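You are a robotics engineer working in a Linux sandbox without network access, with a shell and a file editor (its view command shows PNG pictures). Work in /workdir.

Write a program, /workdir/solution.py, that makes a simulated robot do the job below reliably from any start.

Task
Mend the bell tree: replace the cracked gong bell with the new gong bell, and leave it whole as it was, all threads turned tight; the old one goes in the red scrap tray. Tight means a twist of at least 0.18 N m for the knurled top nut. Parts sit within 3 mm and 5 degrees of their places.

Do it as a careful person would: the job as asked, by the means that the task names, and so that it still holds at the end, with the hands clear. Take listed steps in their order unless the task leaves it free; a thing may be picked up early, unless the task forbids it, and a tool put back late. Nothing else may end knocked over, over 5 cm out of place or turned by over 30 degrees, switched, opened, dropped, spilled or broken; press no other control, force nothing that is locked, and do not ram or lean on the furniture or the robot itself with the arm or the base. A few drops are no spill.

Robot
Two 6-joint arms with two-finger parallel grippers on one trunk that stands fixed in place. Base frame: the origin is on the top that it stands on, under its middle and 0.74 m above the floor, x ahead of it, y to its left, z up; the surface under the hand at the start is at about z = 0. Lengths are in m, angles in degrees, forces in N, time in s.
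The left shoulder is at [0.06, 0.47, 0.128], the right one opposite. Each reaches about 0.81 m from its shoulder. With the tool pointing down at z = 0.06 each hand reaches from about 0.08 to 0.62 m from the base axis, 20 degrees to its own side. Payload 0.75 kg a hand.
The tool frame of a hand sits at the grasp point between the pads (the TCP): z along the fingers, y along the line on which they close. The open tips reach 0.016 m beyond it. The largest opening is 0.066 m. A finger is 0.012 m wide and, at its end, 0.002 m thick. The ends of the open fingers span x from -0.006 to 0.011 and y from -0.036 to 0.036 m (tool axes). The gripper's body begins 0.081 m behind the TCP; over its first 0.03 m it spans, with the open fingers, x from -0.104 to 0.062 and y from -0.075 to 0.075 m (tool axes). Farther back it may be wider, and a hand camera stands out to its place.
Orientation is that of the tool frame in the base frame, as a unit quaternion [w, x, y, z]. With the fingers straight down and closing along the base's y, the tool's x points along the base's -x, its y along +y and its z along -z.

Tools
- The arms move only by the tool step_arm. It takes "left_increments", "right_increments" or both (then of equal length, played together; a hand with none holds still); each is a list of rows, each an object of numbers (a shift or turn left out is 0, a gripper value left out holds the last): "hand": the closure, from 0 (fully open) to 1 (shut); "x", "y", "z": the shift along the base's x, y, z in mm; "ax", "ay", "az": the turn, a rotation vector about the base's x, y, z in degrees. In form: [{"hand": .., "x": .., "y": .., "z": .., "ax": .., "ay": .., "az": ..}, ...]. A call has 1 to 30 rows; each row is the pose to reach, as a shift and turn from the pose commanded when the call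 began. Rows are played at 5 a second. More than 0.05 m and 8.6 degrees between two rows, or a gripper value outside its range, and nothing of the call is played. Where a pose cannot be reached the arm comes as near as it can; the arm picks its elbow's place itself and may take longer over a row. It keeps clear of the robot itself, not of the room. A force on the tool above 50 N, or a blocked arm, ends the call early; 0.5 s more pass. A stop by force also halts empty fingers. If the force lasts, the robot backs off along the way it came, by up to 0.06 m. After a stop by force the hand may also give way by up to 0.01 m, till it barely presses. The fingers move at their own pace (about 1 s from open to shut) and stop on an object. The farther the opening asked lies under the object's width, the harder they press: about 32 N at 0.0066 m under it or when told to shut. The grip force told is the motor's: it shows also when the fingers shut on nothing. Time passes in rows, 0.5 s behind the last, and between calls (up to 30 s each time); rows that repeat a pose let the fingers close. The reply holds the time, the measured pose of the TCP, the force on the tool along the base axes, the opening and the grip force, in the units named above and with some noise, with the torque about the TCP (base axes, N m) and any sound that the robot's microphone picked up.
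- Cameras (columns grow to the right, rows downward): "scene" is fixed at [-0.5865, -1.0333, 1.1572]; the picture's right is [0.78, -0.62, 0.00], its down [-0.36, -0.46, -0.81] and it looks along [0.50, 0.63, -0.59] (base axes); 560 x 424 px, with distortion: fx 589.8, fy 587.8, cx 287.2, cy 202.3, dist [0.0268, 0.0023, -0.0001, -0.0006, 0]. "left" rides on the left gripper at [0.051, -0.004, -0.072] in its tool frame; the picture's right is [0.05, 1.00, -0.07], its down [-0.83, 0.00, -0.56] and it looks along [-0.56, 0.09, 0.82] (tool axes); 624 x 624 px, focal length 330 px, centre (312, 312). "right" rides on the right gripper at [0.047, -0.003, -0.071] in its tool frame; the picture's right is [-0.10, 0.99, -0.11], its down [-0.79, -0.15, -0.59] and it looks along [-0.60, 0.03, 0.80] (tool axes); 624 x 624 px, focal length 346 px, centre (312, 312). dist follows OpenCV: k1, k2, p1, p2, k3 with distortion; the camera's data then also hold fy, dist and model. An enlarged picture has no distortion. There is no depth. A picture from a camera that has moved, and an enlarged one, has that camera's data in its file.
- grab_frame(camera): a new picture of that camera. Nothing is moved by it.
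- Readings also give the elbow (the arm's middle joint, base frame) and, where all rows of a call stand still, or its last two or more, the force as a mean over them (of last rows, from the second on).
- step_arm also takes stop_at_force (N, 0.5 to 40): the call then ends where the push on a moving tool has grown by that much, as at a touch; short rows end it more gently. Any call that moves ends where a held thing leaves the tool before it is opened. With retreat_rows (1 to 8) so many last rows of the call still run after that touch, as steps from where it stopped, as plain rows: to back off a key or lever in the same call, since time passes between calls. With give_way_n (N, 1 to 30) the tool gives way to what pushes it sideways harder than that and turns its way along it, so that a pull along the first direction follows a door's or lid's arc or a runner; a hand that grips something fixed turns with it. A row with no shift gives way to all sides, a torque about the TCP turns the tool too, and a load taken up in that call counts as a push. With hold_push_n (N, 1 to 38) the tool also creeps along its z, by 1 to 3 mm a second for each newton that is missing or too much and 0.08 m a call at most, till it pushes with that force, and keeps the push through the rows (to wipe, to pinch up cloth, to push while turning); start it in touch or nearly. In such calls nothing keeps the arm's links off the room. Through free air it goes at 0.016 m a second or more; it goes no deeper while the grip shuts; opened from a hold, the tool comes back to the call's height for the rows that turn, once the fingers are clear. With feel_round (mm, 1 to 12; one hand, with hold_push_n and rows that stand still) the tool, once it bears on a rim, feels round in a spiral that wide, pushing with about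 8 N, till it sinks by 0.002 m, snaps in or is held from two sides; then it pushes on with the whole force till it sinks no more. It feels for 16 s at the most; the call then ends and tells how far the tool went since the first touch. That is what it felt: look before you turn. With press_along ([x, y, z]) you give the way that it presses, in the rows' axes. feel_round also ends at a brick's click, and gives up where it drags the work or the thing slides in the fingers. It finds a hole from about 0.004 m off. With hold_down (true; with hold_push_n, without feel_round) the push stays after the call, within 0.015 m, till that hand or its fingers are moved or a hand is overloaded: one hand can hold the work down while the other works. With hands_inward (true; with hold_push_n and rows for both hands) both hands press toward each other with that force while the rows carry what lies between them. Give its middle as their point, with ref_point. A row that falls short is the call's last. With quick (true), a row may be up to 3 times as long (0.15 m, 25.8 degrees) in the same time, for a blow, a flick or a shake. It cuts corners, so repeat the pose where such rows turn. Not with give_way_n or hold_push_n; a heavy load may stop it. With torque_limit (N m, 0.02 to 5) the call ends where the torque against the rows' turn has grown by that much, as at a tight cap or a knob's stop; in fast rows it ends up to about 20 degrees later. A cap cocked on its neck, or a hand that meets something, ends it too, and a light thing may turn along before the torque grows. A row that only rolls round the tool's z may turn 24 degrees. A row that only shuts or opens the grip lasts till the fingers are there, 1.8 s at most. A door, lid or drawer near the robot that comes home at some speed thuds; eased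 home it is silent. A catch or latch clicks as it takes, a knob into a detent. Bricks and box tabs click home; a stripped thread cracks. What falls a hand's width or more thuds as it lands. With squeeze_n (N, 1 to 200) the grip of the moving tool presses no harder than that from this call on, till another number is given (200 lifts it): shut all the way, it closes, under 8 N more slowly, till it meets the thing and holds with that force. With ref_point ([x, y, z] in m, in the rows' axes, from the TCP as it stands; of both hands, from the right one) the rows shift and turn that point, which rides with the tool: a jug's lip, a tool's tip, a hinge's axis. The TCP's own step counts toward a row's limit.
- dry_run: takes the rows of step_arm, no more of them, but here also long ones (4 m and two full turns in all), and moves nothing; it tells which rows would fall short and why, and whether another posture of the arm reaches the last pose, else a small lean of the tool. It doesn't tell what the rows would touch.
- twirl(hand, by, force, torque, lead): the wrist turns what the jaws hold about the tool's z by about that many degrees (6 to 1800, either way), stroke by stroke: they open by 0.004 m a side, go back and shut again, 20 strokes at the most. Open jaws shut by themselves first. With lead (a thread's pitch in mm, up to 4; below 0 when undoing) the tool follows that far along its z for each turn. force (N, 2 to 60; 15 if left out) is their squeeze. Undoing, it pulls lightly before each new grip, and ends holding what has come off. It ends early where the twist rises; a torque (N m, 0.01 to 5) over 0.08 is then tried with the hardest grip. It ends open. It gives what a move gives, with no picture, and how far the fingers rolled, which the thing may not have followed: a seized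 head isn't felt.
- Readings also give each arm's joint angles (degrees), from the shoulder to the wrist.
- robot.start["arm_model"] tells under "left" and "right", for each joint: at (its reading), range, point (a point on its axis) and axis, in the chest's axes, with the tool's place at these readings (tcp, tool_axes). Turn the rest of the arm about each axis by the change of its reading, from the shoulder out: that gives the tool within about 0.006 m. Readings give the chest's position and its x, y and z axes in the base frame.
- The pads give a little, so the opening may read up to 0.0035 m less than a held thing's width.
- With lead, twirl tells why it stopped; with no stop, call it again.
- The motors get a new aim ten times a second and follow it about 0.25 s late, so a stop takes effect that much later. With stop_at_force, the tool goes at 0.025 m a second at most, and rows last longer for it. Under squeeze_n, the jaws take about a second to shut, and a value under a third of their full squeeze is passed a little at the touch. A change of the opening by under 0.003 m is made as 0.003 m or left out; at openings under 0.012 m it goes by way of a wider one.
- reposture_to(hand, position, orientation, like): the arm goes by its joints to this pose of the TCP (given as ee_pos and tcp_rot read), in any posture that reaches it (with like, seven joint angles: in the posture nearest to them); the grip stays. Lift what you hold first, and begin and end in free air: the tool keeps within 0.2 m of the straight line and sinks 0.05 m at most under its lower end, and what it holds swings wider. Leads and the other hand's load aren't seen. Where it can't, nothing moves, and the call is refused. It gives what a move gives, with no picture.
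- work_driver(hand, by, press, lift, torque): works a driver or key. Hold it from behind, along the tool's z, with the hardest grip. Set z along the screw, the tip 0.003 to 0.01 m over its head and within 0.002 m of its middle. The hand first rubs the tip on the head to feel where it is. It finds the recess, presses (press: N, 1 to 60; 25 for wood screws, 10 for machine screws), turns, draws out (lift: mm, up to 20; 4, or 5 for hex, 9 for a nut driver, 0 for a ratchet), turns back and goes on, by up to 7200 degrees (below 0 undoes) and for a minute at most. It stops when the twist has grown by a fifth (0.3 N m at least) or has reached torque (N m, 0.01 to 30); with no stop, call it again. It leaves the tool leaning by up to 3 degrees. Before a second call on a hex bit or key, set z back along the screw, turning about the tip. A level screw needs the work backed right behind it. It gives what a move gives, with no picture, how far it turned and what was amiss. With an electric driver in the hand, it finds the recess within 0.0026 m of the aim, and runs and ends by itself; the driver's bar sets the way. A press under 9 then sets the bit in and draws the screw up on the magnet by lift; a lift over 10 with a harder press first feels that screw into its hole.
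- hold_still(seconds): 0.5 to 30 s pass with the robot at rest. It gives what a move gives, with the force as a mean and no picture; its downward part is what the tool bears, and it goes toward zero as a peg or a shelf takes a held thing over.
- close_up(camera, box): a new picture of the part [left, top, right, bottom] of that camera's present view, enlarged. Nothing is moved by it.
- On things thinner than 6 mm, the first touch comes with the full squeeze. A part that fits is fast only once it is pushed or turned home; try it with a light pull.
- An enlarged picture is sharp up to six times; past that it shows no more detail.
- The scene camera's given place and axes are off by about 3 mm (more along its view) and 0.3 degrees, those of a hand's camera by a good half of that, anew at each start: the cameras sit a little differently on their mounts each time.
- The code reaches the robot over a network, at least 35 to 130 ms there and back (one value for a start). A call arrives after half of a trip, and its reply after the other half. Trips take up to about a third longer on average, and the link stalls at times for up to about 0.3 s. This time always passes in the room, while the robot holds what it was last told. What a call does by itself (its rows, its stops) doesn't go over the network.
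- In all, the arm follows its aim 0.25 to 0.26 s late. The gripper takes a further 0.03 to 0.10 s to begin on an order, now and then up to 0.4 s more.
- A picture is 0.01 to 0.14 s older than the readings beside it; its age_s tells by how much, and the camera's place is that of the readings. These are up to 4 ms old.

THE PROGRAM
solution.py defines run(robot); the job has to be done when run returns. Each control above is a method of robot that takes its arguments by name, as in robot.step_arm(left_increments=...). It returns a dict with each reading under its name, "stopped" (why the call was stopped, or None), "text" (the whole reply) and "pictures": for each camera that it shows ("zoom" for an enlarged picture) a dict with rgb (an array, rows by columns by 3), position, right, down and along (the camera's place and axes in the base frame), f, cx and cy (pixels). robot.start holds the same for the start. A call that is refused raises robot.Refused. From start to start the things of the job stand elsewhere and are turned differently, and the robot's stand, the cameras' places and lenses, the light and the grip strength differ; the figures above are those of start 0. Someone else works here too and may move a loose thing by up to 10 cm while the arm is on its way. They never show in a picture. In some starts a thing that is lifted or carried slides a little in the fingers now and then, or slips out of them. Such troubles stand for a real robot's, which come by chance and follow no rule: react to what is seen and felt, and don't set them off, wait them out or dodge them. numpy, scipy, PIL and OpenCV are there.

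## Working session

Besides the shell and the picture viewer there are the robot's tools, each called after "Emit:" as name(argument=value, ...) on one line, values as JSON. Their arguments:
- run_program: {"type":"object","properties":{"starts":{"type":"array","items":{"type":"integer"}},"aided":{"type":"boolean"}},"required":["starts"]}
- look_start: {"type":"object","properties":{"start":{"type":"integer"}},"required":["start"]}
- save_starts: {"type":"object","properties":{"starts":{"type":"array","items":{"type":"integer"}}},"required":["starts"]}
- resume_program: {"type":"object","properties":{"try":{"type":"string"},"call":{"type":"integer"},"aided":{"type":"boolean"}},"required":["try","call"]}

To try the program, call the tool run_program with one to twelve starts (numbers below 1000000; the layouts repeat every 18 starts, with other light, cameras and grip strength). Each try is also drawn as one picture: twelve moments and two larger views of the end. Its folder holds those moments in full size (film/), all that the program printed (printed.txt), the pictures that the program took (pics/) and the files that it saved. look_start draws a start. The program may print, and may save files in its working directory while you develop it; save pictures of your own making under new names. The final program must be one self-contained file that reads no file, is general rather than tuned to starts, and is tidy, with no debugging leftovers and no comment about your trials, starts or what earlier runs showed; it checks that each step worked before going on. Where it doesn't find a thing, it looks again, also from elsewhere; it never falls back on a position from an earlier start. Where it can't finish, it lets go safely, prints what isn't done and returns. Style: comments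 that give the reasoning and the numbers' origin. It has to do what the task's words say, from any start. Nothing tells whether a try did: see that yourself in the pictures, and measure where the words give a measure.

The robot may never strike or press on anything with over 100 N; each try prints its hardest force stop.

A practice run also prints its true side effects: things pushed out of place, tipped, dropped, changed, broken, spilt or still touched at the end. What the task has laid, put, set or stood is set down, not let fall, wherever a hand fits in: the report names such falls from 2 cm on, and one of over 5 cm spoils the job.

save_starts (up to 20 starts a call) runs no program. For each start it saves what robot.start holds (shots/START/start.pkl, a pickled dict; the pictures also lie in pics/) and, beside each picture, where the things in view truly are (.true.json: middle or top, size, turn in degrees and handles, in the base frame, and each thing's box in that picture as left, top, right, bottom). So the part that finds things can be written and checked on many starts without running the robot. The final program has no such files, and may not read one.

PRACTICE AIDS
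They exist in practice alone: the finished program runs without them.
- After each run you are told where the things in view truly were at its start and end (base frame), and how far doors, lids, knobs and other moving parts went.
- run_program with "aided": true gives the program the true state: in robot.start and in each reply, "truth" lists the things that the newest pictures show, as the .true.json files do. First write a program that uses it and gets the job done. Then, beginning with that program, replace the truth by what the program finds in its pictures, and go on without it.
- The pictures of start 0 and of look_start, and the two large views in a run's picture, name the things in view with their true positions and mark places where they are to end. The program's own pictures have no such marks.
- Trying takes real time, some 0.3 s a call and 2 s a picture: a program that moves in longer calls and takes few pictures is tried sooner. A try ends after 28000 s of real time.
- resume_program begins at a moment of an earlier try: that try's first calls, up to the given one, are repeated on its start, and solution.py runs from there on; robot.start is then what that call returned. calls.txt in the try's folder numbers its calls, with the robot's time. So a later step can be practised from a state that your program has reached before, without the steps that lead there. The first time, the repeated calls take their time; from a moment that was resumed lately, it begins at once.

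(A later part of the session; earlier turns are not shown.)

```bash
cd /workdir && cat runs/052_start138/printed.txt | head -40; echo; grep -n "" runs/052_start138/log.txt | sed -n 1,140p | cut -c1-220
```

```text
Looking again: the top nut does not stand where it was set down.
Looking again: the top nut is not where it was.
Looking again: the top nut is not where it was.
Looking again: the top nut is not where it was.
Looking again: the top nut is not where it was.
Looking again: the top nut is not where it was.
Looking again: the top nut is not where it was.
Looking again: the top nut is not where it was.
Looking again: the top nut is not where it was.
Stopped: the top nut could not be brought to its place. Not done: fasten the top nut.

1:#1 step_ r (15, [-46.2, -263.5, -17.5, 0.1, -0.6])  t 3.7 p [ 260.  -442.6  299.3] F [4.2, 0.3, 2.7] T [-0.01, -0.25, -0.02] w 66.0 0.0 r -0.2 
2:#2 step_ l (19, [-8.4, 332.3, -17.0, -0.0, -0.9])  t 8.1 p [259.9 444.4 304.4] F [4.6, -0.9, 4.5] T [-0.02, -0.22, -0.02] w 66.0 0.0 r -0.5 
3:#3 step_ l (14, [-83.2, -221.3, -1.1, -9.2, -12.8])  t 11.5 p [171.7 225.4 299.6] F [-1.55, 4.13, -4.31] T [0.19, 0.16, -0.05] w 66.0 0.1 r 0.9 
4:#5 step_ l (12, [75.1, -178.9, -11.3, 9.4, 4.8])  t 16.7 p [249.7  45.8 284.8] F [-4.28, 9.52, -6.71] T [-0.21, -0.09, -0.01] w 66.0 0.1 r -0.4 
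5:#7 step_ l (13, [58.9, -64.8, -3.4, -10.9, -20.5])  t 22.5 p [307.3 -18.8 280.4] F [-5.12, 9.58, -4.91] T [0.2, 0.02, 0.01] w 66.0 0.1 r -50.0 
6:#9 step_ l (20, [-65.0, -21.3, 8.7, -17.6, 38.9])  t 30.6 p [244.9 -44.9 278.6] F [2.93, -8.46, 1.94] T [-0.2, -0.03, -0.05] w 66.0 0.2 r 50.0 
7:#11 step_ l (12, [35.6, 4.3, -28.1, 9.6, -18.1])  t 36.4 p [277.3 -37.4 261.4] F [-4.69, 10.42, -5.52] T [-0.16, -0.08, 0.03] w 66.0 0.1 r 0.0 
8:#13 step_ l (9, [32.2, 104.3, -0.2, 6.0, 2.4])  t 41.7 p [312.4  65.  254.3] F [6.35, -10.24, 4.23] T [0.14, 0.02, 0.03] w 66.0 0.1 r -0.3 
9:#15 step_ l (14, [-88.2, 25.7, -94.6, -3.4, -1.5])  t 47.9 p [221.7  93.1 173. ] F [0.33, -0.8, 3.23] T [0.21, 0.04, -0.03] w 66.0 0.0 r 0.3 
10:#17 step_ l (7, [-7.2, -6.5, 54.6, -14.4, -5.7])  t 53.1 p [216.6  86.2 218.9] F [3.17, -7.23, 2.28] T [0.17, 0.11, -0.02] w 66.0 0.0 r -0.6 
11:#19 step_ l (11, [-24.4, -104.7, 26.7, 26.0, 8.4])  t 58.7 p [192.  -17.2 247.5] F [-2.87, 10.41, -5.69] T [-0.25, -0.03, -0.01] w 66.0 0.2 r -0.1 
12:cal left [0.42 0.48 0.49 0.51 0.52 0.55 0.56 0.58 0.5 ] [2.47 1.44 0.85 0.8  0.35 0.78 1.08 1.2  0.89] [300.38 -41.46 -10.8 ] 0.9755 [ 0.03  0.46 -0.14 -2.92  1.24  2.51]
13:#21 step_ l (20, [134.9, 311.8, 80.9, 2.7, 5.8])  t 66.4 p [328.3 290.1 325. ] F [0.14, -0.19, -4.41] T [-0.13, -0.19, 0.0] w 66.0 0.1 r 2.5 
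14:#23 step_ l (16, [-257.7, -35.1, -12.1, 1.0, 0.6])  t 70.4 p [ 68.5 257.8 323.6] F [0.52, -4.47, 5.14] T [0.15, 0.08, -0.03] w 66.0 0.1 r 3.0 
15:#25 step_ l (15, [197.1, 175.3, -19.6, -0.1, -0.2])  t 74.1 p [262.1 434.  300.5] F [-3.6, 0.9, -4.5] T [-0.07, 0.23, -0.04] w 66.0 0.1 r 1.7 
16:#26 step_ r (14, [-83.3, 219.5, 4.0, 9.1, -13.0])  t 77.5 p [ 172.5 -227.2  302.1] F [-1.51, -3.71, -3.85] T [-0.18, 0.14, -0.03] w 66.0 0.1 r 0.2 
17:#28 step_ r (9, [66.7, 70.1, -13.3, -9.1, 4.9])  t 82.0 p [ 240.  -154.4  288.8] F [-2.85, -5.19, -4.68] T [0.15, -0.11, 0.0] w 66.0 0.1 r -0.3 
18:#30 step_ r (13, [13.0, 96.1, -9.6, -2.6, 5.0])  t 86.8 p [253.  -58.3 280. ] F [-4.42, -9.91, -6.61] T [0.19, -0.13, -0.03] w 66.0 0.2 r 50.1 
19:#32 step_ r (20, [50.4, -36.5, 7.4, -0.5, -2.7])  t 94.2 p [305.8 -91.8 277.9] F [0.43, 1.14, -2.05] T [0.12, -0.17, -0.04] w 66.0 0.0 r -50.0 
20:#34 step_ r (12, [-20.5, 35.4, -20.4, 0.4, 1.2])  t 99.6 p [283.9 -60.4 266. ] F [-5.38, -9.74, -6.74] T [0.17, -0.04, 0.02] w 66.0 0.2 r -0.3 
21:#36 step_ r (15, [-104.2, -45.5, -11.8, 13.9, -6.0])  t 105.5 p [ 178.7 -103.5  250.7] F [2.38, 7.18, 2.97] T [-0.24, 0.01, -0.02] w 66.0 0.0 r 0.8 
22:#38 step_ r (13, [30.8, -98.6, -87.4, 3.8, -1.2])  t 110.2 p [ 207.8 -206.   171.3] F [0.31, 0.47, 2.9] T [-0.25, 0.18, -0.05] w 66.0 0.0 r -0.4 
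23:#40 step_ r (11, [32.1, 4.3, 49.2, 12.9, -7.8])  t 115.5 p [ 241.8 -199.8  219.2] F [1.23, 2.93, 2.89] T [-0.23, 0.09, 0.01] w 66.0 0.1 r -0.5 
24:#42 step_ r (11, [90.1, 45.6, 33.6, -23.9, 17.6])  t 120.8 p [ 329.9 -155.8  249.3] F [-4.44, -5.26, -3.93] T [0.15, -0.19, 0.01] w 66.0 0.0 r -0.1 
25:cal right [0.37 0.39 0.35 0.36 0.34 0.42 0.41 0.43 0.41] [3.48 1.18 3.38 0.6  1.32 2.13 1.62 1.71 1.37] [298.52 -49.75  -9.27] 0.9754 [-0.03 -0.18  0.09 -1.41 -0.16 -3.92]
26:#44 step_ r (11, [-5.8, -142.0, 76.0, -1.2, 4.6])  t 125.3 p [ 328.3 -294.4  322.2] F [0.89, 0.64, -3.89] T [0.05, -0.21, -0.01] w 66.0 0.0 r 4.0 
27:#46 step_ r (16, [-252.5, 36.1, -10.6, -1.3, 0.4])  t 129.2 p [  73.  -258.6  318.7] F [0.39, 3.36, 4.1] T [-0.27, -0.01, -0.02] w 66.0 0.1 r 4.6 
28:both [291.32 -45.49 -10.14] 0.9755 [2.39 1.56 0.76 0.81 0.36 0.87 0.93 1.31 0.88 3.57 1.12 3.32 0.65 1.25 2.37 1.7  1.7  1.42]
29:shades [ 93.35  99.87  62.41 100.27 109.45]
30:#48 step_ r (9, [60.3, -44.2, -38.0, 0.4, 0.2])  t 133.0 p [ 133.8 -302.1  281.4] F [1.4, 3.7, 3.98] T [-0.18, 0.11, -0.04] w 66.0 0.0 r 3.6 
31:found [(0.1, np.True_), (0.61, np.True_), (0.13, np.True_)]
32:part new bell (0.61, array([ 243.03, -253.07,  -10.53]), array([-0., -0.,  1.]))
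33:#50 step_ r (7, [52.7, -31.5, 1.4, -0.3, -0.3])  t 135.8 p [ 184.5 -336.6  279.9] F [-1.81, -2.42, -3.55] T [-0.13, 0.18, 0.02] w 66.0 0.1 r 3.5 
34:found [(0.11, np.True_), (0.6, np.True_)]
35:part new bell (0.6, array([ 243.3 , -251.26,  -11.22]), array([-0., -0.,  1.]))
36:=== step 0 after call 51 take_off top nut
37:#52 step_ r (18, [76.3, 236.8, -90.1, -0.4, 1.0])  t 140.6 p [262.8 -99.9 190.8] F [0.41, 0.46, 3.08] T [-0.21, 0.12, -0.02] w 49.9 0.1 r 3.9 
38:tree 0.43 1.1 0.95 [291.47 -46.56 174.26] [-0.03  0.03]
39:top top nut 0.43 0.57 height 179.23 179.0 [-0.08  0.33 -0.  ] [-0.04  0.01]
40:#54 step_ r (9, [34.6, 52.4, -2.5, 0.4, -0.9])  t 143.8 p [295.4 -48.  184.7] F [-5.18, -8.9, -3.64] T [0.21, -0.09, -0.01] w 49.9 0.0 r 3.7 
41:tree 0.38 0.99 0.92 [291.37 -46.18 173.85] [-0.08 -0.01]
42:top top nut 0.38 0.61 height 179.13 179.23 [-0.05  0.28 -0.  ] [-0.16  0.  ]
43:#56 step_ r (12, [-1.9, -0.8, 4.5, -0.4, 1.8])  t 147.6 p [295.3 -47.5 187.6] F [0.6, 0.0, 1.5] T [-0.17, 0.14, 0.04] w 49.9 0.2 r 82.7 
44:#57 step_ r (12, [-0.2, -0.0, 0.0, -0.7, 2.2])  t 150.6 p [295.2 -47.8 187.6] F [-3.59, -6.37, -3.5] T [0.21, -0.09, 0.0] w 49.9 0.0 r 154.9 
45:#58 step_ r (5, [-1.8, -4.5, -3.6, 0.9, -0.2])  t 152.2 p [294.  -50.4 176.1] F [6.62, 11.48, 2.53] T [-0.21, 0.11, -0.01] w 49.9 0.2 r 154.9 
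46:#59 step_ r (5, [0.2, 1.5, -4.4, -0.5, 0.2])  t 153.9 p [293.7 -50.5 176.1] F [-0.85, -1.9, -0.14] T [0.15, -0.06, -0.01] w 23.5 32.8 r 154.9 
47:#60 step_ r (3, [0, 0, 0, 0, 0])  t 155.1 p [293.7 -50.5 176.1] F [-1.07, -2.39, 0.05] T [0.22, -0.09, 0.01] w 23.5 32.8 r 154.9 
48:width top nut 23.5 24.68134272322665
49:#61 step_ r (7, [2.2, -0.9, -6.4, 0.5, -0.2])  t 157.1 p [295.2 -50.2 176.1] F [1.7, 4.3, 5.1] T [-0.53, 0.34, -0.03] w 23.5 33.4 r 115.2 
50:#62 step_ r (20, [-4.0, 5.4, 0.9, 3.4, -5.5])  t 161.7 p [293.5 -45.3 176.6] F [0.8, -0.1, 3.9] T [0.16, 0.43, -0.04] w 23.5 33.2 r -23.3 
51:#63 step_ r (20, [-2.5, -4.7, -0.1, 2.7, -4.0])  t 166.3 p [291.3 -49.7 176.8] F [0.37, 0.97, 2.79] T [0.01, -0.45, -0.03] w 23.5 32.8 r -155.3 
52:#64 step_ r (3, [1.4, 1.1, 9.3, 1.1, -1.0])  t 167.5 p [291.1 -49.5 176.7] F [0.81, 1.98, -1.63] T [-0.09, -0.16, 0.0] w 23.5 33.1 r -155.3 
53:#65 step_ r (5, [0.9, -0.5, 0.0, 0.0, -0.0])  t 169.2 p [291.1 -49.5 176.7] F [-0.16, -0.32, -3.04] T [0.19, -0.12, 0.01] w 45.4 0.1 r -155.3 
54:#66 step_ r (3, [0, 0, 0, 0, 0])  t 170.4 p [291.1 -49.5 176.8] F [-0.26, -0.14, -3.03] T [0.18, -0.13, -0.03] w 45.4 0.1 r -155.3 
55:tree 0.39 1.02 0.92 [290.64 -45.84 173.78] [-0.07  0.1 ]
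56:top top nut 0.39 0.69 height 179.85 179.13 [-0.73 -0.11 -0.  ] [-0.29  0.22]
57:#68 step_ r (23, [-0.1, 0.2, -3.6, -3.0, 6.3])  t 176.5 p [290.9 -50.2 178.8] F [-3.7, -4.7, -2.7] T [0.02, -0.05, 0.07] w 45.4 0.0 r 7.1 
58:#69 step_ r (22, [-0.2, -0.2, -0.0, -2.8, 5.3])  t 181.5 p [291.8 -49.  178.3] F [2.21, 4.0, 0.93] T [0.01, -0.01, -0.01] w 45.4 0.0 r 154.8 
59:#70 step_ r (3, [-0.5, -1.7, -2.9, -1.1, -0.5])  t 182.8 p [291.6 -50.9 174.9] F [4.07, 6.62, 3.02] T [-0.13, 0.17, 0.01] w 45.4 0.1 r 155.0 
60:#71 step_ r (3, [3.6, 3.2, 1.7, 0.6, 0.1])  t 184.0 p [293.5 -49.1 180.1] F [-5.11, -8.41, -3.53] T [0.21, -0.12, -0.04] w 45.4 0.1 r 155.2 
61:#72 step_ r (4, [-2.3, -3.6, 6.3, 0.9, -0.3])  t 185.4 p [293.  -50.8 177.3] F [6.32, 11.57, 2.69] T [-0.22, 0.13, 0.0] w 45.4 0.1 r 155.0 
62:#73 step_ r (5, [0.2, 1.5, -4.4, -0.5, 0.2])  t 187.0 p [292.9 -50.8 177.3] F [-1.54, -2.39, 0.13] T [0.2, -0.13, -0.02] w 22.8 33.2 r 155.0 
63:#74 step_ r (3, [0, 0, 0, 0, 0])  t 188.2 p [292.9 -50.8 177.3] F [-2.15, -3.62, -0.23] T [0.19, -0.15, -0.01] w 22.8 33.1 r 155.0 
64:width top nut 22.8 24.68134272322665
65:#75 step_ r (23, [0.9, 5.7, 0.9, 3.0, -5.7])  t 193.4 p [292.3 -45.8 178. ] F [-2.2, -2.0, -1.7] T [-0.25, -0.25, -0.05] w 22.8 33.2 r -7.4 
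66:#76 step_ r (22, [-3.5, -4.8, -0.1, 1.7, -4.8])  t 198.5 p [288.3 -49.9 178. ] F [-0.1, -0.38, 3.25] T [0.07, -0.16, -0.04] w 22.8 32.9 r -153.9 
67:#77 step_ r (3, [1.9, 0.5, 10.0, 1.2, -0.9])  t 199.7 p [288.3 -49.8 178.1] F [-0.87, 0.43, -2.71] T [-0.25, -0.07, 0.01] w 22.8 33.3 r -154.3 
68:#78 step_ r (5, [-0.0, 0.0, -0.0, -0.0, 0.0])  t 201.3 p [289.7 -48.7 179.4] F [1.03, 2.33, -3.1] T [-0.17, 0.05, -0.05] w 44.9 0.0 r -154.5 
69:#79 step_ r (3, [0, 0, 0, 0, 0])  t 202.5 p [289.7 -48.7 179.5] F [1.25, 2.27, -2.96] T [-0.13, 0.1, -0.02] w 44.9 0.1 r -154.5 
70:tree 0.4 1.04 0.92 [288.41 -46.16 173.88] [-0.07  0.09]
71:top top nut 0.4 0.67 height 180.94 179.85 [-0.68 -0.1  -0.  ] [-0.31  0.21]
72:#81 step_ r (23, [-0.3, -1.0, -8.5, 1.2, 4.8])  t 208.5 p [291.  -50.3 179.6] F [-1.2, -3.0, -2.5] T [0.15, -0.09, 0.01] w 44.9 0.1 r 7.7 
73:#82 step_ r (22, [-0.2, -0.2, -0.0, 0.4, 2.7])  t 213.6 p [291.2 -48.9 181.2] F [2.81, 4.64, 2.38] T [-0.21, 0.11, 0.04] w 44.9 0.1 r 155.1 
74:#83 step_ r (4, [-0.4, -3.2, 4.2, 1.0, 0.4])  t 215.0 p [291.9 -52.3 180.3] F [6.35, 11.66, 2.49] T [-0.19, 0.08, 0.0] w 44.9 0.1 r 154.5 
75:#84 step_ r (3, [-2.2, 2.9, -6.4, -0.5, -0.2])  t 216.2 p [289.8 -50.2 177.6] F [5.04, 8.75, 2.78] T [-0.16, 0.15, 0.03] w 44.9 0.1 r 154.9 
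76:#85 step_ r (3, [2.8, 1.3, -2.3, -0.2, 0.7])  t 217.4 p [290.5 -49.9 180.5] F [-4.52, -8.15, -3.36] T [0.11, -0.17, 0.01] w 44.9 0.2 r 154.7 
77:#86 step_ r (4, [-2.5, -2.6, 7.0, 0.8, -0.9])  t 218.8 p [290.  -50.4 177.9] F [6.06, 11.31, 2.74] T [-0.12, 0.08, 0.01] w 44.9 0.0 r 154.7 
78:#87 step_ r (5, [1.2, 1.0, -4.3, -0.4, 0.4])  t 220.4 p [290.8 -50.1 177.1] F [1.22, 2.59, 0.25] T [0.15, -0.11, 0.0] w 23.3 33.3 r 154.8 
79:#88 step_ r (3, [0, 0, 0, 0, 0])  t 221.6 p [290.8 -50.1 177.1] F [0.84, 2.1, 0.22] T [0.16, -0.11, -0.04] w 23.3 32.9 r 154.8 
80:width top nut 23.3 24.68134272322665
81:#89 step_ r (23, [0.1, 5.0, -4.1, 2.2, -5.2])  t 227.1 p [290.6 -46.  177.3] F [-2.1, -3.8, -0.7] T [0.16, -0.14, -0.07] w 23.3 33.5 r -7.2 
82:#90 step_ r (22, [-2.5, -3.5, -0.1, 1.7, -3.9])  t 232.1 p [288.  -48.9 177.9] F [3.91, 7.33, 8.43] T [-0.23, 0.12, -0.04] w 23.3 33.2 r -154.3 
83:#91 step_ r (3, [0.4, 0.8, 10.9, 1.2, -0.7])  t 233.3 p [287.9 -48.9 177.9] F [2.08, 2.9, -0.97] T [0.11, -0.09, 0.02] w 23.3 33.0 r -154.4 
84:#92 step_ r (5, [0.0, 0.0, -0.0, -0.0, 0.0])  t 235.1 p [288.4 -48.7 178.7] F [-0.01, -0.37, -3.65] T [0.16, -0.09, -0.02] w 45.1 0.1 r -154.4 
85:#93 step_ r (3, [0, 0, 0, 0, 0])  t 236.3 p [288.4 -48.7 178.7] F [-0.11, -0.25, -3.81] T [0.14, -0.02, 0.0] w 45.1 0.1 r -154.4 
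86:tree 0.4 1.04 0.92 [287.47 -46.24 173.92] [-0.08  0.1 ]
87:top top nut 0.4 0.66 height 181.92 180.94 [-0.69 -0.08 -0.  ] [-0.31  0.15]
88:#95 step_ r (23, [-0.2, -0.2, -6.0, -0.3, 4.7])  t 242.3 p [287.9 -48.9 179.4] F [1.5, 1.6, 0.6] T [-0.12, 0.09, -0.04] w 45.1 0.0 r 7.4 
89:#96 step_ r (22, [-0.2, -0.2, -0.0, -0.7, 3.4])  t 247.3 p [287.6 -47.9 178.5] F [3.81, 7.05, 1.81] T [-0.06, 0.07, 0.02] w 45.1 0.1 r 154.5 
90:#97 step_ r (3, [1.5, -2.9, 4.9, 0.8, 0.0])  t 248.6 p [289.2 -50.4 179.5] F [6.62, 11.27, 2.57] T [-0.2, 0.12, -0.01] w 45.1 0.1 r 154.5 
91:#98 step_ r (5, [0.2, 1.6, -4.3, -0.5, 0.2])  t 250.2 p [290.  -51.  179.3] F [0.39, 0.21, -0.33] T [-0.14, 0.07, 0.0] w 23.3 33.4 r 154.5 
92:#99 step_ r (3, [0, 0, 0, 0, 0])  t 251.4 p [290.  -51.  179.3] F [-0.15, -0.68, 0.08] T [-0.01, -0.04, -0.01] w 23.3 33.1 r 154.5 
93:width top nut 23.3 24.68134272322665
94:#100 step_ r (23, [1.6, 4.5, -2.8, 2.3, -5.4])  t 256.6 p [290.3 -45.2 179.8] F [-4.0, -6.7, 0.1] T [0.0, -0.36, -0.04] w 23.3 32.6 r -7.5 
95:#101 step_ r (22, [-3.4, -4.7, -0.1, 1.6, -3.8])  t 261.6 p [287.  -49.8 180.4] F [3.09, 6.01, 7.85] T [-0.12, 0.13, -0.02] w 23.3 32.9 r -154.6 
96:#102 step_ r (3, [-0.6, 1.4, 11.0, 1.3, -0.6])  t 262.8 p [286.9 -49.8 180.5] F [-2.91, -4.41, -10.25] T [0.25, -0.06, -0.04] w 23.3 32.6 r -154.9 
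97:#103 step_ r (5, [-0.0, 0.0, -0.0, -0.0, 0.0])  t 264.4 p [287.3 -48.8 181. ] F [3.02, 5.52, -0.49] T [-0.22, 0.16, -0.01] w 45.1 0.0 r -154.9 
98:#104 step_ r (3, [0, 0, 0, 0, 0])  t 265.6 p [287.3 -48.8 181. ] F [3.05, 5.67, -0.63] T [-0.17, 0.14, -0.01] w 45.1 0.1 r -154.9 
99:tree 0.4 1.04 0.92 [287.02 -46.27 173.58] [-0.08  0.1 ]
100:top top nut 0.4 0.66 height 183.1 181.92 [-0.68 -0.01 -0.  ] [-0.3   0.15]
101:#106 step_ r (23, [-0.4, -0.1, -6.7, -0.5, 5.2])  t 271.6 p [288.  -48.6 179.5] F [2.5, 3.6, 0.6] T [0.07, 0.1, 0.03] w 45.1 0.0 r 7.6 
102:#107 step_ r (22, [-0.2, -0.2, -0.0, -1.1, 3.4])  t 276.6 p [285.8 -49.4 180.9] F [0.33, 0.42, -1.21] T [0.06, -0.02, -0.02] w 45.1 0.0 r 155.3 
103:#108 step_ r (4, [4.1, -1.9, 12.8, 1.7, -0.2])  t 278.0 p [289.  -50.9 185.6] F [1.38, 2.74, -3.48] T [0.1, -0.11, -0.02] w 45.1 0.1 r 154.6 
104:#109 step_ r (5, [-0.4, 0.5, -8.6, -0.9, 0.4])  t 279.6 p [289.2 -51.  185.6] F [-0.03, 0.33, -0.25] T [-0.13, 0.07, -0.01] w 23.0 32.9 r 154.6 
105:#110 step_ r (3, [0, 0, 0, 0, 0])  t 280.9 p [289.2 -51.  185.6] F [0.23, -0.09, 0.02] T [-0.07, 0.05, -0.03] w 23.0 32.9 r 154.6 
106:width top nut 23.0 24.68134272322665
107:#111 step_ r (23, [1.3, 4.2, -4.3, 2.6, -5.5])  t 286.1 p [290.  -45.3 186. ] F [-0.4, -0.9, 1.8] T [0.03, 0.37, -0.04] w 22.8 32.9 r -6.8 
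108:#112 step_ r (22, [-3.3, -4.7, -0.1, 2.2, -3.8])  t 291.1 p [287.  -49.6 186.3] F [3.49, 7.28, 8.84] T [-0.17, -0.02, -0.02] w 22.8 33.1 r -154.2 
109:#113 step_ r (3, [-0.3, 1.3, 11.4, 1.2, -0.9])  t 292.3 p [286.9 -49.5 186.3] F [2.45, 4.71, -0.59] T [-0.1, 0.42, 0.01] w 22.8 32.7 r -154.6 
110:#114 step_ r (5, [0.9, -0.5, 0.0, -0.0, 0.0])  t 293.9 p [287.6 -49.8 186.2] F [2.64, 5.26, 0.05] T [-0.16, 0.07, -0.01] w 44.9 0.1 r -154.7 
111:#115 step_ r (3, [0, 0, 0, 0, 0])  t 295.1 p [287.6 -49.8 186.2] F [2.41, 4.95, -0.2] T [-0.14, 0.08, 0.03] w 44.9 0.1 r -154.7 
112:tree 0.39 1.02 0.92 [286.85 -46.25 173.71] [-0.07  0.08]
113:top top nut 0.39 0.65 height 184.07 183.1 [-0.66  0.04 -0.  ] [-0.28  0.16]
114:#117 step_ r (23, [-1.0, 0.5, -4.4, -1.3, 5.2])  t 301.3 p [287.3 -50.4 189.6] F [0.1, 0.4, 0.6] T [-0.12, 0.09, 0.03] w 44.9 0.1 r 7.5 
115:#118 step_ r (22, [-0.2, -0.2, -0.0, -1.5, 3.9])  t 306.3 p [288.1 -49.1 189.6] F [0.21, -0.05, -0.49] T [0.18, -0.03, 0.01] w 44.9 0.1 r 154.9 
116:#119 step_ r (4, [1.3, -2.6, 4.0, 1.1, -0.1])  t 307.7 p [288.8 -51.2 186.7] F [6.55, 11.66, 2.73] T [-0.24, 0.13, -0.02] w 44.9 0.1 r 154.9 
117:#120 step_ r (3, [0.9, 2.8, -4.3, -0.2, -0.0])  t 308.9 p [289.8 -49.7 186.7] F [3.62, 6.59, 1.94] T [-0.19, 0.14, 0.02] w 44.9 0.1 r 154.9 
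118:#121 step_ r (3, [-1.2, -2.1, -0.1, -0.6, 0.3])  t 310.1 p [289.2 -50.8 186.8] F [1.36, 2.48, -1.33] T [0.19, -0.07, -0.04] w 44.9 0.0 r 154.9 
119:#122 step_ r (5, [0.3, 0.6, 0.0, 0.2, -0.1])  t 311.8 p [289.2 -50.8 186.8] F [1.74, 3.14, 0.0] T [0.07, -0.06, 0.01] w 23.5 32.7 r 154.9 
120:#123 step_ r (3, [0, 0, 0, 0, 0])  t 313.0 p [289.2 -50.8 186.8] F [1.44, 2.71, -0.31] T [0.03, -0.06, -0.01] w 23.5 33.1 r 154.9 
121:width top nut 23.5 24.68134272322665
122:#124 step_ r (23, [0.7, 5.2, -7.4, 1.6, -6.6])  t 318.2 p [290.1 -45.6 187.1] F [0.7, 1.7, 7.5] T [0.13, 0.32, -0.07] w 23.5 32.8 r -6.9 
123:#125 step_ r (22, [-3.1, -4.4, -0.1, 1.5, -4.5])  t 323.2 p [287.  -49.7 187.4] F [1.42, 1.81, 7.56] T [0.19, 0.02, -0.05] w 23.5 32.9 r -154.9 
124:#126 step_ r (3, [1.7, 1.2, 12.9, 1.8, -0.8])  t 324.4 p [286.9 -49.6 187.4] F [3.55, 6.55, 2.09] T [-0.21, 0.11, 0.02] w 23.5 33.0 r -154.9 
125:#127 step_ r (5, [0.0, 0.0, -0.0, -0.0, 0.0])  t 326.4 p [287.  -49.3 187.4] F [3.73, 6.44, 0.47] T [-0.22, 0.09, 0.01] w 44.6 0.0 r -154.9 
126:#128 step_ r (3, [0, 0, 0, 0, 0])  t 327.6 p [287.  -49.3 187.4] F [4.06, 6.65, 0.61] T [-0.19, 0.09, -0.01] w 44.6 0.1 r -154.9 
127:tree 0.4 1.03 0.92 [286.93 -46.13 173.83] [-0.07  0.09]
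128:top top nut 0.4 0.66 height 185.01 184.07 [-0.71 -0.01 -0.  ] [-0.33  0.18]
129:#130 step_ r (23, [1.5, -0.5, -5.0, -1.7, 7.4])  t 333.6 p [289.1 -50.2 190.3] F [-1.5, -2.1, -0.9] T [-0.08, 0.1, 0.02] w 44.6 0.0 r 7.1 
130:#131 step_ r (22, [-0.2, -0.2, -0.0, -1.8, 5.7])  t 338.6 p [289.  -50.3 189.8] F [-1.38, -2.0, -1.73] T [-0.16, 0.11, 0.03] w 44.6 0.1 r 154.9 
131:#132 step_ r (3, [-2.3, -0.2, -8.6, -1.6, 0.4])  t 339.8 p [288.7 -50.1 187.5] F [-0.73, -1.92, 0.9] T [0.17, 0.0, -0.02] w 44.6 0.0 r 155.0 
132:#133 step_ r (5, [0.3, -0.7, 6.0, 0.8, -0.3])  t 341.4 p [289.1 -50.6 187.4] F [-0.68, -1.16, -0.06] T [0.13, -0.02, 0.04] w 22.8 32.5 r 155.1 
133:#134 step_ r (3, [0, 0, 0, 0, 0])  t 342.6 p [289.  -50.6 187.4] F [-0.27, -1.3, -0.21] T [0.17, 0.08, 0.03] w 22.8 33.4 r 155.1 
134:width top nut 22.8 24.68134272322665
135:#135 step_ r (23, [1.1, 4.7, -2.3, 1.7, -4.5])  t 347.8 p [288.4 -46.4 188.2] F [-1.3, -2.6, 0.0] T [-0.2, 0.08, 0.0] w 22.8 32.9 r -7.1 
136:#136 step_ r (22, [-3.1, -4.4, -0.1, 1.3, -3.4])  t 352.8 p [285.9 -49.3 187.8] F [4.4, 8.41, 7.68] T [-0.15, 0.16, 0.01] w 22.8 33.0 r -154.7 
137:#137 step_ r (6, [-0.2, 2.4, 24.5, 2.9, -1.5])  t 354.6 p [285.7 -48.1 197. ] F [0.79, 1.72, -4.52] T [0.11, -0.17, -0.04] w 22.8 32.7 r -154.8 
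138:pull 9.208165820418918
139:held 0.69 [-0.33 -0.32  0.14] [-0.05  0.08 -0.  ] [ 2.56 -0.32 17.78]
140:pulled 9.062418638887682
```

```bash
cd /workdir && cat dev/drv.py dev/p12.py dev/mont.py dev/dbg.py; ls runs/052_start138 | tail -n +100 | tr '\n' ' '; ls runs/052_start138/pics | head -5
```

```text
import sys; sys.path.insert(0,'/workdir/dev')
import job, core, dbg, pickle, cv2, traceback, copy, numpy as np
def save(j,name):
    rs=[a.robot for a in j.arms]; vs=j.views; j.views=[]; ss=[a.sightings for a in j.arms]
    for a in j.arms: a.robot=None; a.sightings=[]
    pickle.dump(j,open(name,'wb'))
    for a,r,s in zip(j.arms,rs,ss): a.robot=r; a.sightings=s
    j.views=vs
_init=core.View.__init__
def init(s,p): _init(s,p); s.raw=np.array(p['rgb'],'u1')
core.View.__init__=init
def go(robot,resume=None,stop=99,then=None):
    R=dbg.Spy(robot); job.LOG=R.log; n=[0]
    def show(v,b,tag,extra=None):
        d=dict(v.__dict__); d['rgb']=cv2.imencode('.png',d.pop('raw'))[1]; d['free']=cv2.imencode('.png',v.free)[1]
        pickle.dump((R.n,tag,d,b,extra,dict(R.truth)),open('views.pkl','ab'))
        n[0]+=1; dbg.draw(v,b or [],f'v{R.n:04d}_{n[0]}_{tag}.jpg')
    job.SHOW=show
    def mend(j):
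        i=0
        if resume:
            j.__dict__.update(pickle.load(open(f'/workdir/runs/{resume[0]}/s{resume[1]}.pkl','rb')).__dict__); i=resume[1]
            j.steps=[(getattr(j,s.__name__),p) for s,p in j.steps]
            r=R.hold_still(seconds=0.5)
            for a in j.arms: a.robot=R; a.take(r)
        else:
            save(j,'s_.pkl'); j.prepare()
        if then: then(j,R)
        while j.steps and i<stop:
            save(j,f's{i}.pkl'); R.log('=== step',i,'after call',R.n,j.steps[0][0].__name__,j.steps[0][1].name)
            j.persist(*j.steps[0]); del j.steps[0]; i+=1
    job.Job.mend=mend
    if resume: job.Job.__init__=lambda s,r: None
    try: job.run(R)
    except Exception: R.log(traceback.format_exc()); print(traceback.format_exc()[-300:])
import sys,re,glob,pickle,numpy as np,cv2
sys.path.insert(0,'/workdir/dev'); import tr, core, dbg
from core import *
def mk(d):
    v=View.__new__(View); v.__dict__.update(d); raw=cv2.imdecode(d['rgb'],1); v.raw=raw
    v.rgb=cv2.GaussianBlur(raw.astype('f4'),(0,0),0.7); v.free=cv2.imdecode(d['free'],0); return v
if __name__=='__main__':
  ims=[]
  for r in sys.argv[1:]:
    V=tr.load(r); t=open(f'/workdir/runs/{r}/log.txt').read()
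    n7=int(re.search(r'=== step 7 after call (\d+)',t)[1])
    n,tag,d,b,ex,T=[v for v in V if v[1]=='tree' and v[0]>n7][0]
    v=mk(d); c=v.px(b.at(0.183)); k=8; w=20
    M=np.array([[k,0,-(c[0]-w)*k],[0,k,-(c[1]-w)*k]]); 
    w=32;k=5; M=np.array([[k,0,-(c[0]-w)*k],[0,k,-(c[1]-w)*k]])
    im=cv2.warpAffine(v.raw,M,(2*w*k,)*2,flags=cv2.INTER_CUBIC)[...,::-1].copy()
    for rr,h in ((2.85,189),(9.4,179.4)):
        for p in v.px(b.origin+b.scale*ring(rr*MM,h*MM,np.arange(16)*np.pi/8)@axes_about(b.axis).T):
            cv2.circle(im,tuple(np.round(M@np.r_[p,1]).astype(int)),1,(0,0,255),-1)
    cv2.putText(im,r[-8:],(4,14),0,0.5,(0,255,0)); ims.append(im)
    print(r,b.scale,[(k,x['size'],x['centre'][2]) for k,x in T.items() if 'foot' in k or 'nut' in k])
  while len(ims)%4: ims.append(ims[0]*0)
  cv2.imwrite('/tmp/m.png',np.vstack([np.hstack(ims[i:i+4]) for i in range(0,len(ims),4)]))
import sys, numpy as np
from PIL import Image, ImageDraw
def mont(files, cols, out, scale=1.0, labels=None):
    ims=[Image.open(f).convert('RGB') if isinstance(f,str) else Image.fromarray(f) for f in files]
    w=int(max(i.width for i in ims)*scale); h=int(max(i.height for i in ims)*scale)
    rows=(len(ims)+cols-1)//cols
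    M=Image.new('RGB',(w*cols,h*rows))
    for k,i in enumerate(ims):
        s=min(w/i.width,h/i.height)
        i=i.resize((int(i.width*s),int(i.height*s)),Image.LANCZOS)
        ImageDraw.Draw(i).text((3,3),str(labels[k] if labels else (files[k][-32:] if isinstance(files[k],str) else k)),fill=(255,255,0))
        M.paste(i,((k%cols)*w,(k//cols)*h))
    M.save(out)
if __name__=='__main__':
    mont(sys.argv[4:],int(sys.argv[2]),sys.argv[1],float(sys.argv[3]))
import numpy as np, cv2, pickle, core, os
np.set_printoptions(precision=2,suppress=True,linewidth=220)
class Spy:
    """wraps robot: logs every call to log.txt"""
    def __init__(s,robot):
        s.r=robot; s.start=robot.start; s.Refused=robot.Refused; s.n=0; s.f=open('log.txt','w'); s.truth={}; s.note(robot.start)
    def note(s,o): s.truth.update({t['name']:t for t in o.get('truth',[]) if 'centre' in t})
    def log(s,*a): print(*a,file=s.f,flush=True)
    def __getattr__(s,name):
        def call(**k):
            o=getattr(s.r,name)(**k); s.n+=1; s.note(o)
            hs=[h for h in('left','right') if h+'_increments' in k or k.get('hand')==h]
            for h in hs:
                rows=k.get(h+'_increments'); kk={a:b for a,b in k.items() if 'incr' not in a and a!='hand'}
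                s.log(f'#{s.n}',name[:5],h[0],(len(rows),[round(rows[-1].get(a,0),1) for a in ('x','y','z','ax','ay')]) if rows else '',kk or '','t',o['clock'],'p',np.array(o[h+'_ee_pos'])*1000,'F',o.get(h+'_mean force',o[h+'_ft_force']),'T',o[h+'_wrist_torque'],'w %.1f'%(o[h+'_gripper_width']*1000),o[h+'_grip_force'],'r',o[h+'_joint angles'][-1],o['stopped'] or '')
                extra=[l for l in o['text'].split('\n') if l.strip() and not l.startswith(('left_','right_','clock','chest','left joints','right joints','stops so far'))]
                if extra: s.log('      >',' | '.join(extra))
            return o
        return call
def draw(v,bodies,name=None,up=1):
    im=cv2.resize((255*(v.rgb/255.)**0.7).astype('u1'),None,fx=up,fy=up,interpolation=cv2.INTER_CUBIC)
    cs,_=cv2.findContours(v.free,cv2.RETR_LIST,cv2.CHAIN_APPROX_SIMPLE); cv2.drawContours(im,[c*up for c in cs],-1,(0,120,255),1)
    for b in bodies if isinstance(bodies,list) else [bodies]:
        m=core.edges(v,b,1.2)
        if not m: continue
        for uv,d,w in zip(m['uv'],m['gap'],m['clear']):
            cv2.circle(im,tuple(np.round(((uv+0.5)*up-0.5)*16).astype(int)),12,(0,255,0) if w>0.3 and abs(d)<1.2 else (255,0,255),-1,cv2.LINE_AA,4)
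        cv2.putText(im,'%.2f'%b.match,(8,40),0,0.7,(255,255,0),2)
    if name: cv2.imwrite(name,im[...,::-1])
    return im
v0318_84_tree.jpg v0318_85_top.jpg v0320_86_part.jpg v0322_87_part.jpg v0324_88_part.jpg v0328_89_spot.jpg v0328_90_tree.jpg v0328_91_top.jpg v0330_92_part.jpg v0332_93_part.jpg v0334_94_part.jpg v0338_95_spot.jpg v0338_96_tree.jpg v0338_97_top.jpg v0340_98_part.jpg v0342_99_part.jpg v0344_100_part.jpg v0348_101_spot.jpg v0348_102_tree.jpg v0348_103_top.jpg v0350_104_part.jpg v0352_105_part.jpg v0354_106_part.jpg v0358_107_spot.jpg v0358_108_tree.jpg v0358_109_top.jpg v0360_110_part.jpg v0362_111_part.jpg v0364_112_part.jpg v0368_113_spot.jpg v0368_114_tree.jpg v0368_115_top.jpg v0370_116_part.jpg v0372_117_part.jpg v0374_118_part.jpg v0378_119_spot.jpg v0378_120_tree.jpg v0378_121_top.jpg v0380_122_part.jpg v0382_123_part.jpg v0384_124_part.jpg views.pkl 000_left.json
000_left.png
000_right.json
000_right.png
000_scene.json
```

```bash
cd /workdir && grep -n "" runs/052_start138/log.txt | sed -n 140,185p | cut -c1-200; echo ...; awk '/=== step 7/{f=1} f' runs/052_start138/log.txt | grep -v "^#" | head -24 | cut -c1-200; cd runs/052_start138; python3 ../../dev/mont.py /tmp/m.png 3 0.8 v0146_39_held.jpg v0154_40_part.jpg v0160_44_part.jpg v0314_82_part.jpg v0320_86_part.jpg v0324_88_part.jpg
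```

```text
140:pulled 9.062418638887682
141:#139 step_ r (4, [1.1, 1.5, -8.3, -1.5, 0.7])  t 356.4 p [286.3 -47.8 202.3] F [-4.59, -8.39, -4.93] T [0.19, -0.08, 0.03] w 22.8 32.9 r -154.8 
142:held 0.69 [-0.07  0.06  0.17] [-0.19 -0.14  0.  ] [ 2.49 -0.26 17.95]
143:#141 step_ r (10, [-40.5, -73.0, 5.3, 0.8, -0.4])  t 359.3 p [ 247.2 -118.2  204.1] F [4.32, 7.91, 1.78] T [-0.19, 0.12, -0.01] w 22.8 33.1 r -154.7 
144:#142 step_ r (12, [0.8, 4.6, -2.1, 1.0, 5.2])  t 362.3 p [ 245.4 -116.9  204.3] F [-0.9, -1.1, -2.3] T [-0.14, 0.13, 0.02] w 22.8 33.1 r -74.3 
145:#143 step_ r (12, [3.0, 0.8, 0.1, 1.4, 5.1])  t 365.3 p [ 249.  -114.6  204.6] F [-0.35, 0.1, -1.29] T [-0.16, 0.18, 0.01] w 22.8 32.2 r -0.5 
146:spot [   2.   -276.    -10.14] 56.349998271465296
147:#144 step_ r (13, [-210.8, -135.7, 16.4, -3.2, 0.5])  t 368.6 p [  40.9 -246.9  226.7] F [-1.0, 5.5, 1.2] T [0.22, -0.05, 0.0] w 22.8 32.7 r -1.8 
148:#145 step_ r (12, [-40.5, -26.3, -185.2, -0.9, -0.1])  t 371.6 p [  -0.7 -277.8   45.2] F [0.37, 0.99, 2.57] T [-0.18, -0.12, 0.05] w 22.8 33.4 r 4.3 
149:held 0.82 [-0.29 -0.07  0.06] [0.53 0.11 0.  ] [ 2.2  -0.33 18.02]
150:room 56.349998271465296
151:#147 step_ r (5, [3.1, 4.0, -28.5, 0.0, -0.6])  t 373.6 p [   1.2 -273.4   17.7] F [-1.1, 0.3, 3.1] T [-0.19, -0.03, -0.01] w 22.8 32.6 r 3.7 
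152:#148 step_ r (8, [-1.0, -0.8, -10.3, -0.2, -0.0])  t 375.8 p [   0.7 -272.9    7.5] F [-0.24, 0.79, 3.34] T [-0.21, -0.06, 0.0] w 22.8 33.3 r 4.2 
153:down 1.0 [-0.53  0.91 -0.76]
154:#149 step_ r (4, [1.3, -0.7, -2.2, 0.1, 0.0])  t 377.2 p [   0.9 -273.2    5.9] F [0.1, -0.39, 10.99] T [-0.31, -0.25, -0.05] w 22.8 33.0 r 4.2 
155:down 3.0 [-0.31  0.56 -2.25]
156:#150 step_ r (3, [-1.2, 2.8, 2.6, 0.5, 0.1])  t 378.4 p [   0.9 -273.2    5.9] F [0.74, -1.06, 9.38] T [-0.15, -0.2, -0.06] w 22.8 32.9 r 4.2 
157:#151 step_ r (5, [0.0, 0.0, 0.0, 0.0, 0.0])  t 380.4 p [  -8.1 -276.     6.2] F [-10.0, -4.68, 11.47] T [-0.28, -0.28, -0.09] w 42.7 0.0 r 5.2 
158:#152 step_ r (3, [0, 0, 0, 0, 0])  t 381.6 p [  -8.1 -276.     6.2] F [-11.3, -5.18, 11.03] T [-0.16, -0.22, -0.08] w 42.7 0.1 r 5.2 
159:#153 step_ r (19, [-6.4, 5.2, 68.8, 1.4, 0.6])  t 386.1 p [  -4.  -271.3   68.7] F [-0.65, 0.62, -5.21] T [0.18, 0.11, -0.01] w 44.9 0.1 r 4.2 
160:found [(0.42, np.True_), (0.32, np.False_), (0.11, np.True_), (0.19, np.False_), (0.37, np.True_), (0.29, np.False_), (0.25, np.True_), (0.43, np.False_)]
161:part top nut None
162:MISSED the top nut does not stand where it was set down
163:#155 step_ r (13, [-0.5, -2.4, 140.9, -1.4, 0.5])  t 391.0 p [  -6.1 -269.6  209.3] F [-0.46, 0.85, -3.87] T [0.21, 0.08, 0.01] w 44.9 0.2 r 7.7 
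164:#156 step_ r (4, [2.1, -4.9, -3.9, -0.7, -0.9])  t 392.4 p [  -4.4 -271.1  209.5] F [-0.73, 4.59, 1.34] T [0.18, 0.07, -0.02] w 49.9 0.1 r 4.4 
165:#157 step_ r (16, [241.9, 130.7, 32.5, 5.5, -0.1])  t 396.3 p [ 237.1 -143.7  238.9] F [-2.74, -5.54, -4.26] T [0.22, -0.05, -0.02] w 49.9 0.0 r 3.6 
166:tree 0.4 1.03 0.97 [285.61 -46.05 174.24] [-0.02  0.01]
167:top top nut 0.4 0.08 height 182.67 185.01 [-0.05 -0.01 -0.  ] [-0.02  0.01]
168:#159 step_ r (18, [-264.3, -166.4, 43.3, -4.3, 0.2])  t 402.7 p [ -26.2 -307.5  284.1] F [0.02, 0.9, -3.71] T [0.17, 0.04, 0.02] w 49.9 0.0 r 4.2 
169:found [(0.52, np.True_), (0.3, np.False_), (0.52, np.True_), (0.34, np.False_)]
170:part top nut (0.52, array([  -1.66, -275.36,  -14.66]), array([0.  , 0.05, 1.  ]))
171:#161 step_ r (7, [60.2, 20.7, -7.1, -0.8, -0.6])  t 405.6 p [  33.6 -289.4  279.5] F [0.23, -0.98, 1.85] T [-0.22, -0.05, -0.05] w 49.9 0.1 r 3.8 
172:found [(0.48, np.True_), (0.33, np.False_), (0.47, np.True_), (0.33, np.False_)]
173:part top nut (0.48, array([  -1.16, -274.28,  -11.56]), array([-0.  ,  0.01,  1.  ]))
174:=== step 1 after call 162 take_off smallest bell
175:#163 step_ r (20, [256.4, 241.1, -64.6, -0.4, 0.6])  t 411.2 p [289.1 -46.9 210.2] F [-5.07, -9.12, -4.49] T [0.19, -0.1, 0.03] w 49.9 0.0 r 3.5 
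176:tree 0.37 0.97 1.0 [285.8  -46.07 173.97] [-0.07  0.  ]
177:#165 step_ r (4, [-1.4, 0.1, -16.0, 1.8, -1.5])  t 413.4 p [290.5 -45.  184.6] F [6.9, 12.4, 3.3] T [-0.17, 0.11, 0.02] w 44.9 0.0 r 3.8 
178:#166 step_ r (5, [-0.0, 0.8, -17.6, -0.4, 0.0])  t 415.0 p [289.9 -45.6 168.1] F [5.77, 9.86, 2.14] T [-0.21, 0.11, 0.0] w 44.9 0.1 r 3.9 
179:#167 step_ r (4, [2.5, 2.5, -3.4, -0.6, 1.0])  t 416.4 p [289.2 -44.9 172.8] F [-5.81, -9.2, -3.64] T [0.18, -0.2, -0.04] w 44.9 0.0 r 3.8 
180:#168 step_ r (3, [2.0, 0.2, -2.5, -0.3, -0.2])  t 417.6 p [291.5 -44.3 170.4] F [-5.25, -9.11, -3.47] T [0.22, -0.08, 0.01] w 44.9 0.1 r 3.9 
181:#169 step_ r (3, [-4.6, -1.3, 4.5, 0.1, 0.1])  t 418.8 p [289.1 -44.3 170.5] F [0.6, -0.09, -1.28] T [0.14, -0.09, 0.0] w 44.9 0.1 r 4.1 
182:#170 step_ r (3, [3.1, -0.9, 0.0, 0.2, -0.1])  t 420.0 p [290.  -45.1 170.4] F [0.16, -0.27, -0.7] T [0.06, -0.03, 0.02] w 44.9 0.1 r 4.0 
183:#171 step_ r (5, [-0.9, 0.5, -0.0, -0.0, 0.0])  t 421.7 p [290.2 -44.7 169.7] F [-0.55, -0.47, -0.14] T [0.11, -0.05, 0.04] w 18.0 33.1 r 3.9 
184:#172 step_ r (3, [0, 0, 0, 0, 0])  t 422.9 p [290.2 -44.7 169.7] F [-0.62, -0.31, -0.03] T [0.12, -0.07, 0.02] w 18.0 32.6 r 3.9 
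185:width smallest bell 18.0 18.92561457828447
...
=== step 7 after call 312 fasten top nut
approach [(0, 0, 1.0, 0.01), (30, 0, 0.0, 0.01), (0, 45, 1.0, 0.01)]
found [(0.41, np.True_), (0.28, np.False_), (0.38, np.True_), (0.29, np.False_), (0.12, np.True_), (0.25, np.False_), (0.18, np.True_), (0.25, np.False_)]
part top nut None
MISSED the top nut is not where it was
tree 0.38 0.99 0.97 [286.06 -46.46 174.3 ] [-0.01 -0.  ]
top top nut 0.38 0.09 height 182.6 185.01 [-0.07 -0.01 -0.  ] [-0.01 -0.01]
found [(0.53, np.True_), (0.3, np.False_), (0.53, np.True_), (0.3, np.False_)]
part top nut (0.53, array([  -1.43, -275.02,  -11.44]), array([0.  , 0.01, 1.  ]))
found [(0.5, np.True_), (0.3, np.False_), (0.5, np.True_), (0.3, np.False_)]
part top nut (0.5, array([  -0.54, -273.91,  -10.07]), array([0., 0., 1.]))
approach [(0, 0, 1.0, 0.01), (30, 0, 0.0, 0.01), (0, 45, 1.0, 0.01)]
found [(0.42, np.True_), (0.27, np.False_), (0.42, np.True_), (0.26, np.False_), (0.11, np.True_), (0.24, np.False_), (0.19, np.True_), (0.22, np.False_)]
part top nut None
MISSED the top nut is not where it was
tree 0.39 1.01 0.97 [285.78 -46.2  174.38] [-0.01 -0.  ]
top top nut 0.39 0.09 height 187.41 185.01 [ 0.12 -0.04  0.  ] [ 0.   -0.01]
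found [(0.48, np.True_), (0.33, np.False_), (0.53, np.True_), (0.31, np.False_)]
part top nut (0.53, array([  -1.74, -275.08,  -12.84]), array([0.  , 0.03, 1.  ]))
found [(0.49, np.True_), (0.31, np.False_), (0.48, np.True_), (0.32, np.False_)]
part top nut (0.49, array([  -0.98, -273.84,  -10.55]), array([-0.,  0.,  1.]))
approach [(0, 0, 1.0, 0.01), (30, 0, 0.0, 0.01), (0, 45, 1.0, 0.01)]
found [(0.42, np.True_), (0.26, np.False_), (0.41, np.True_), (0.27, np.False_), (0.12, np.True_), (0.23, np.False_), (0.11, np.True_), (0.24, np.False_)]
part top nut None
```

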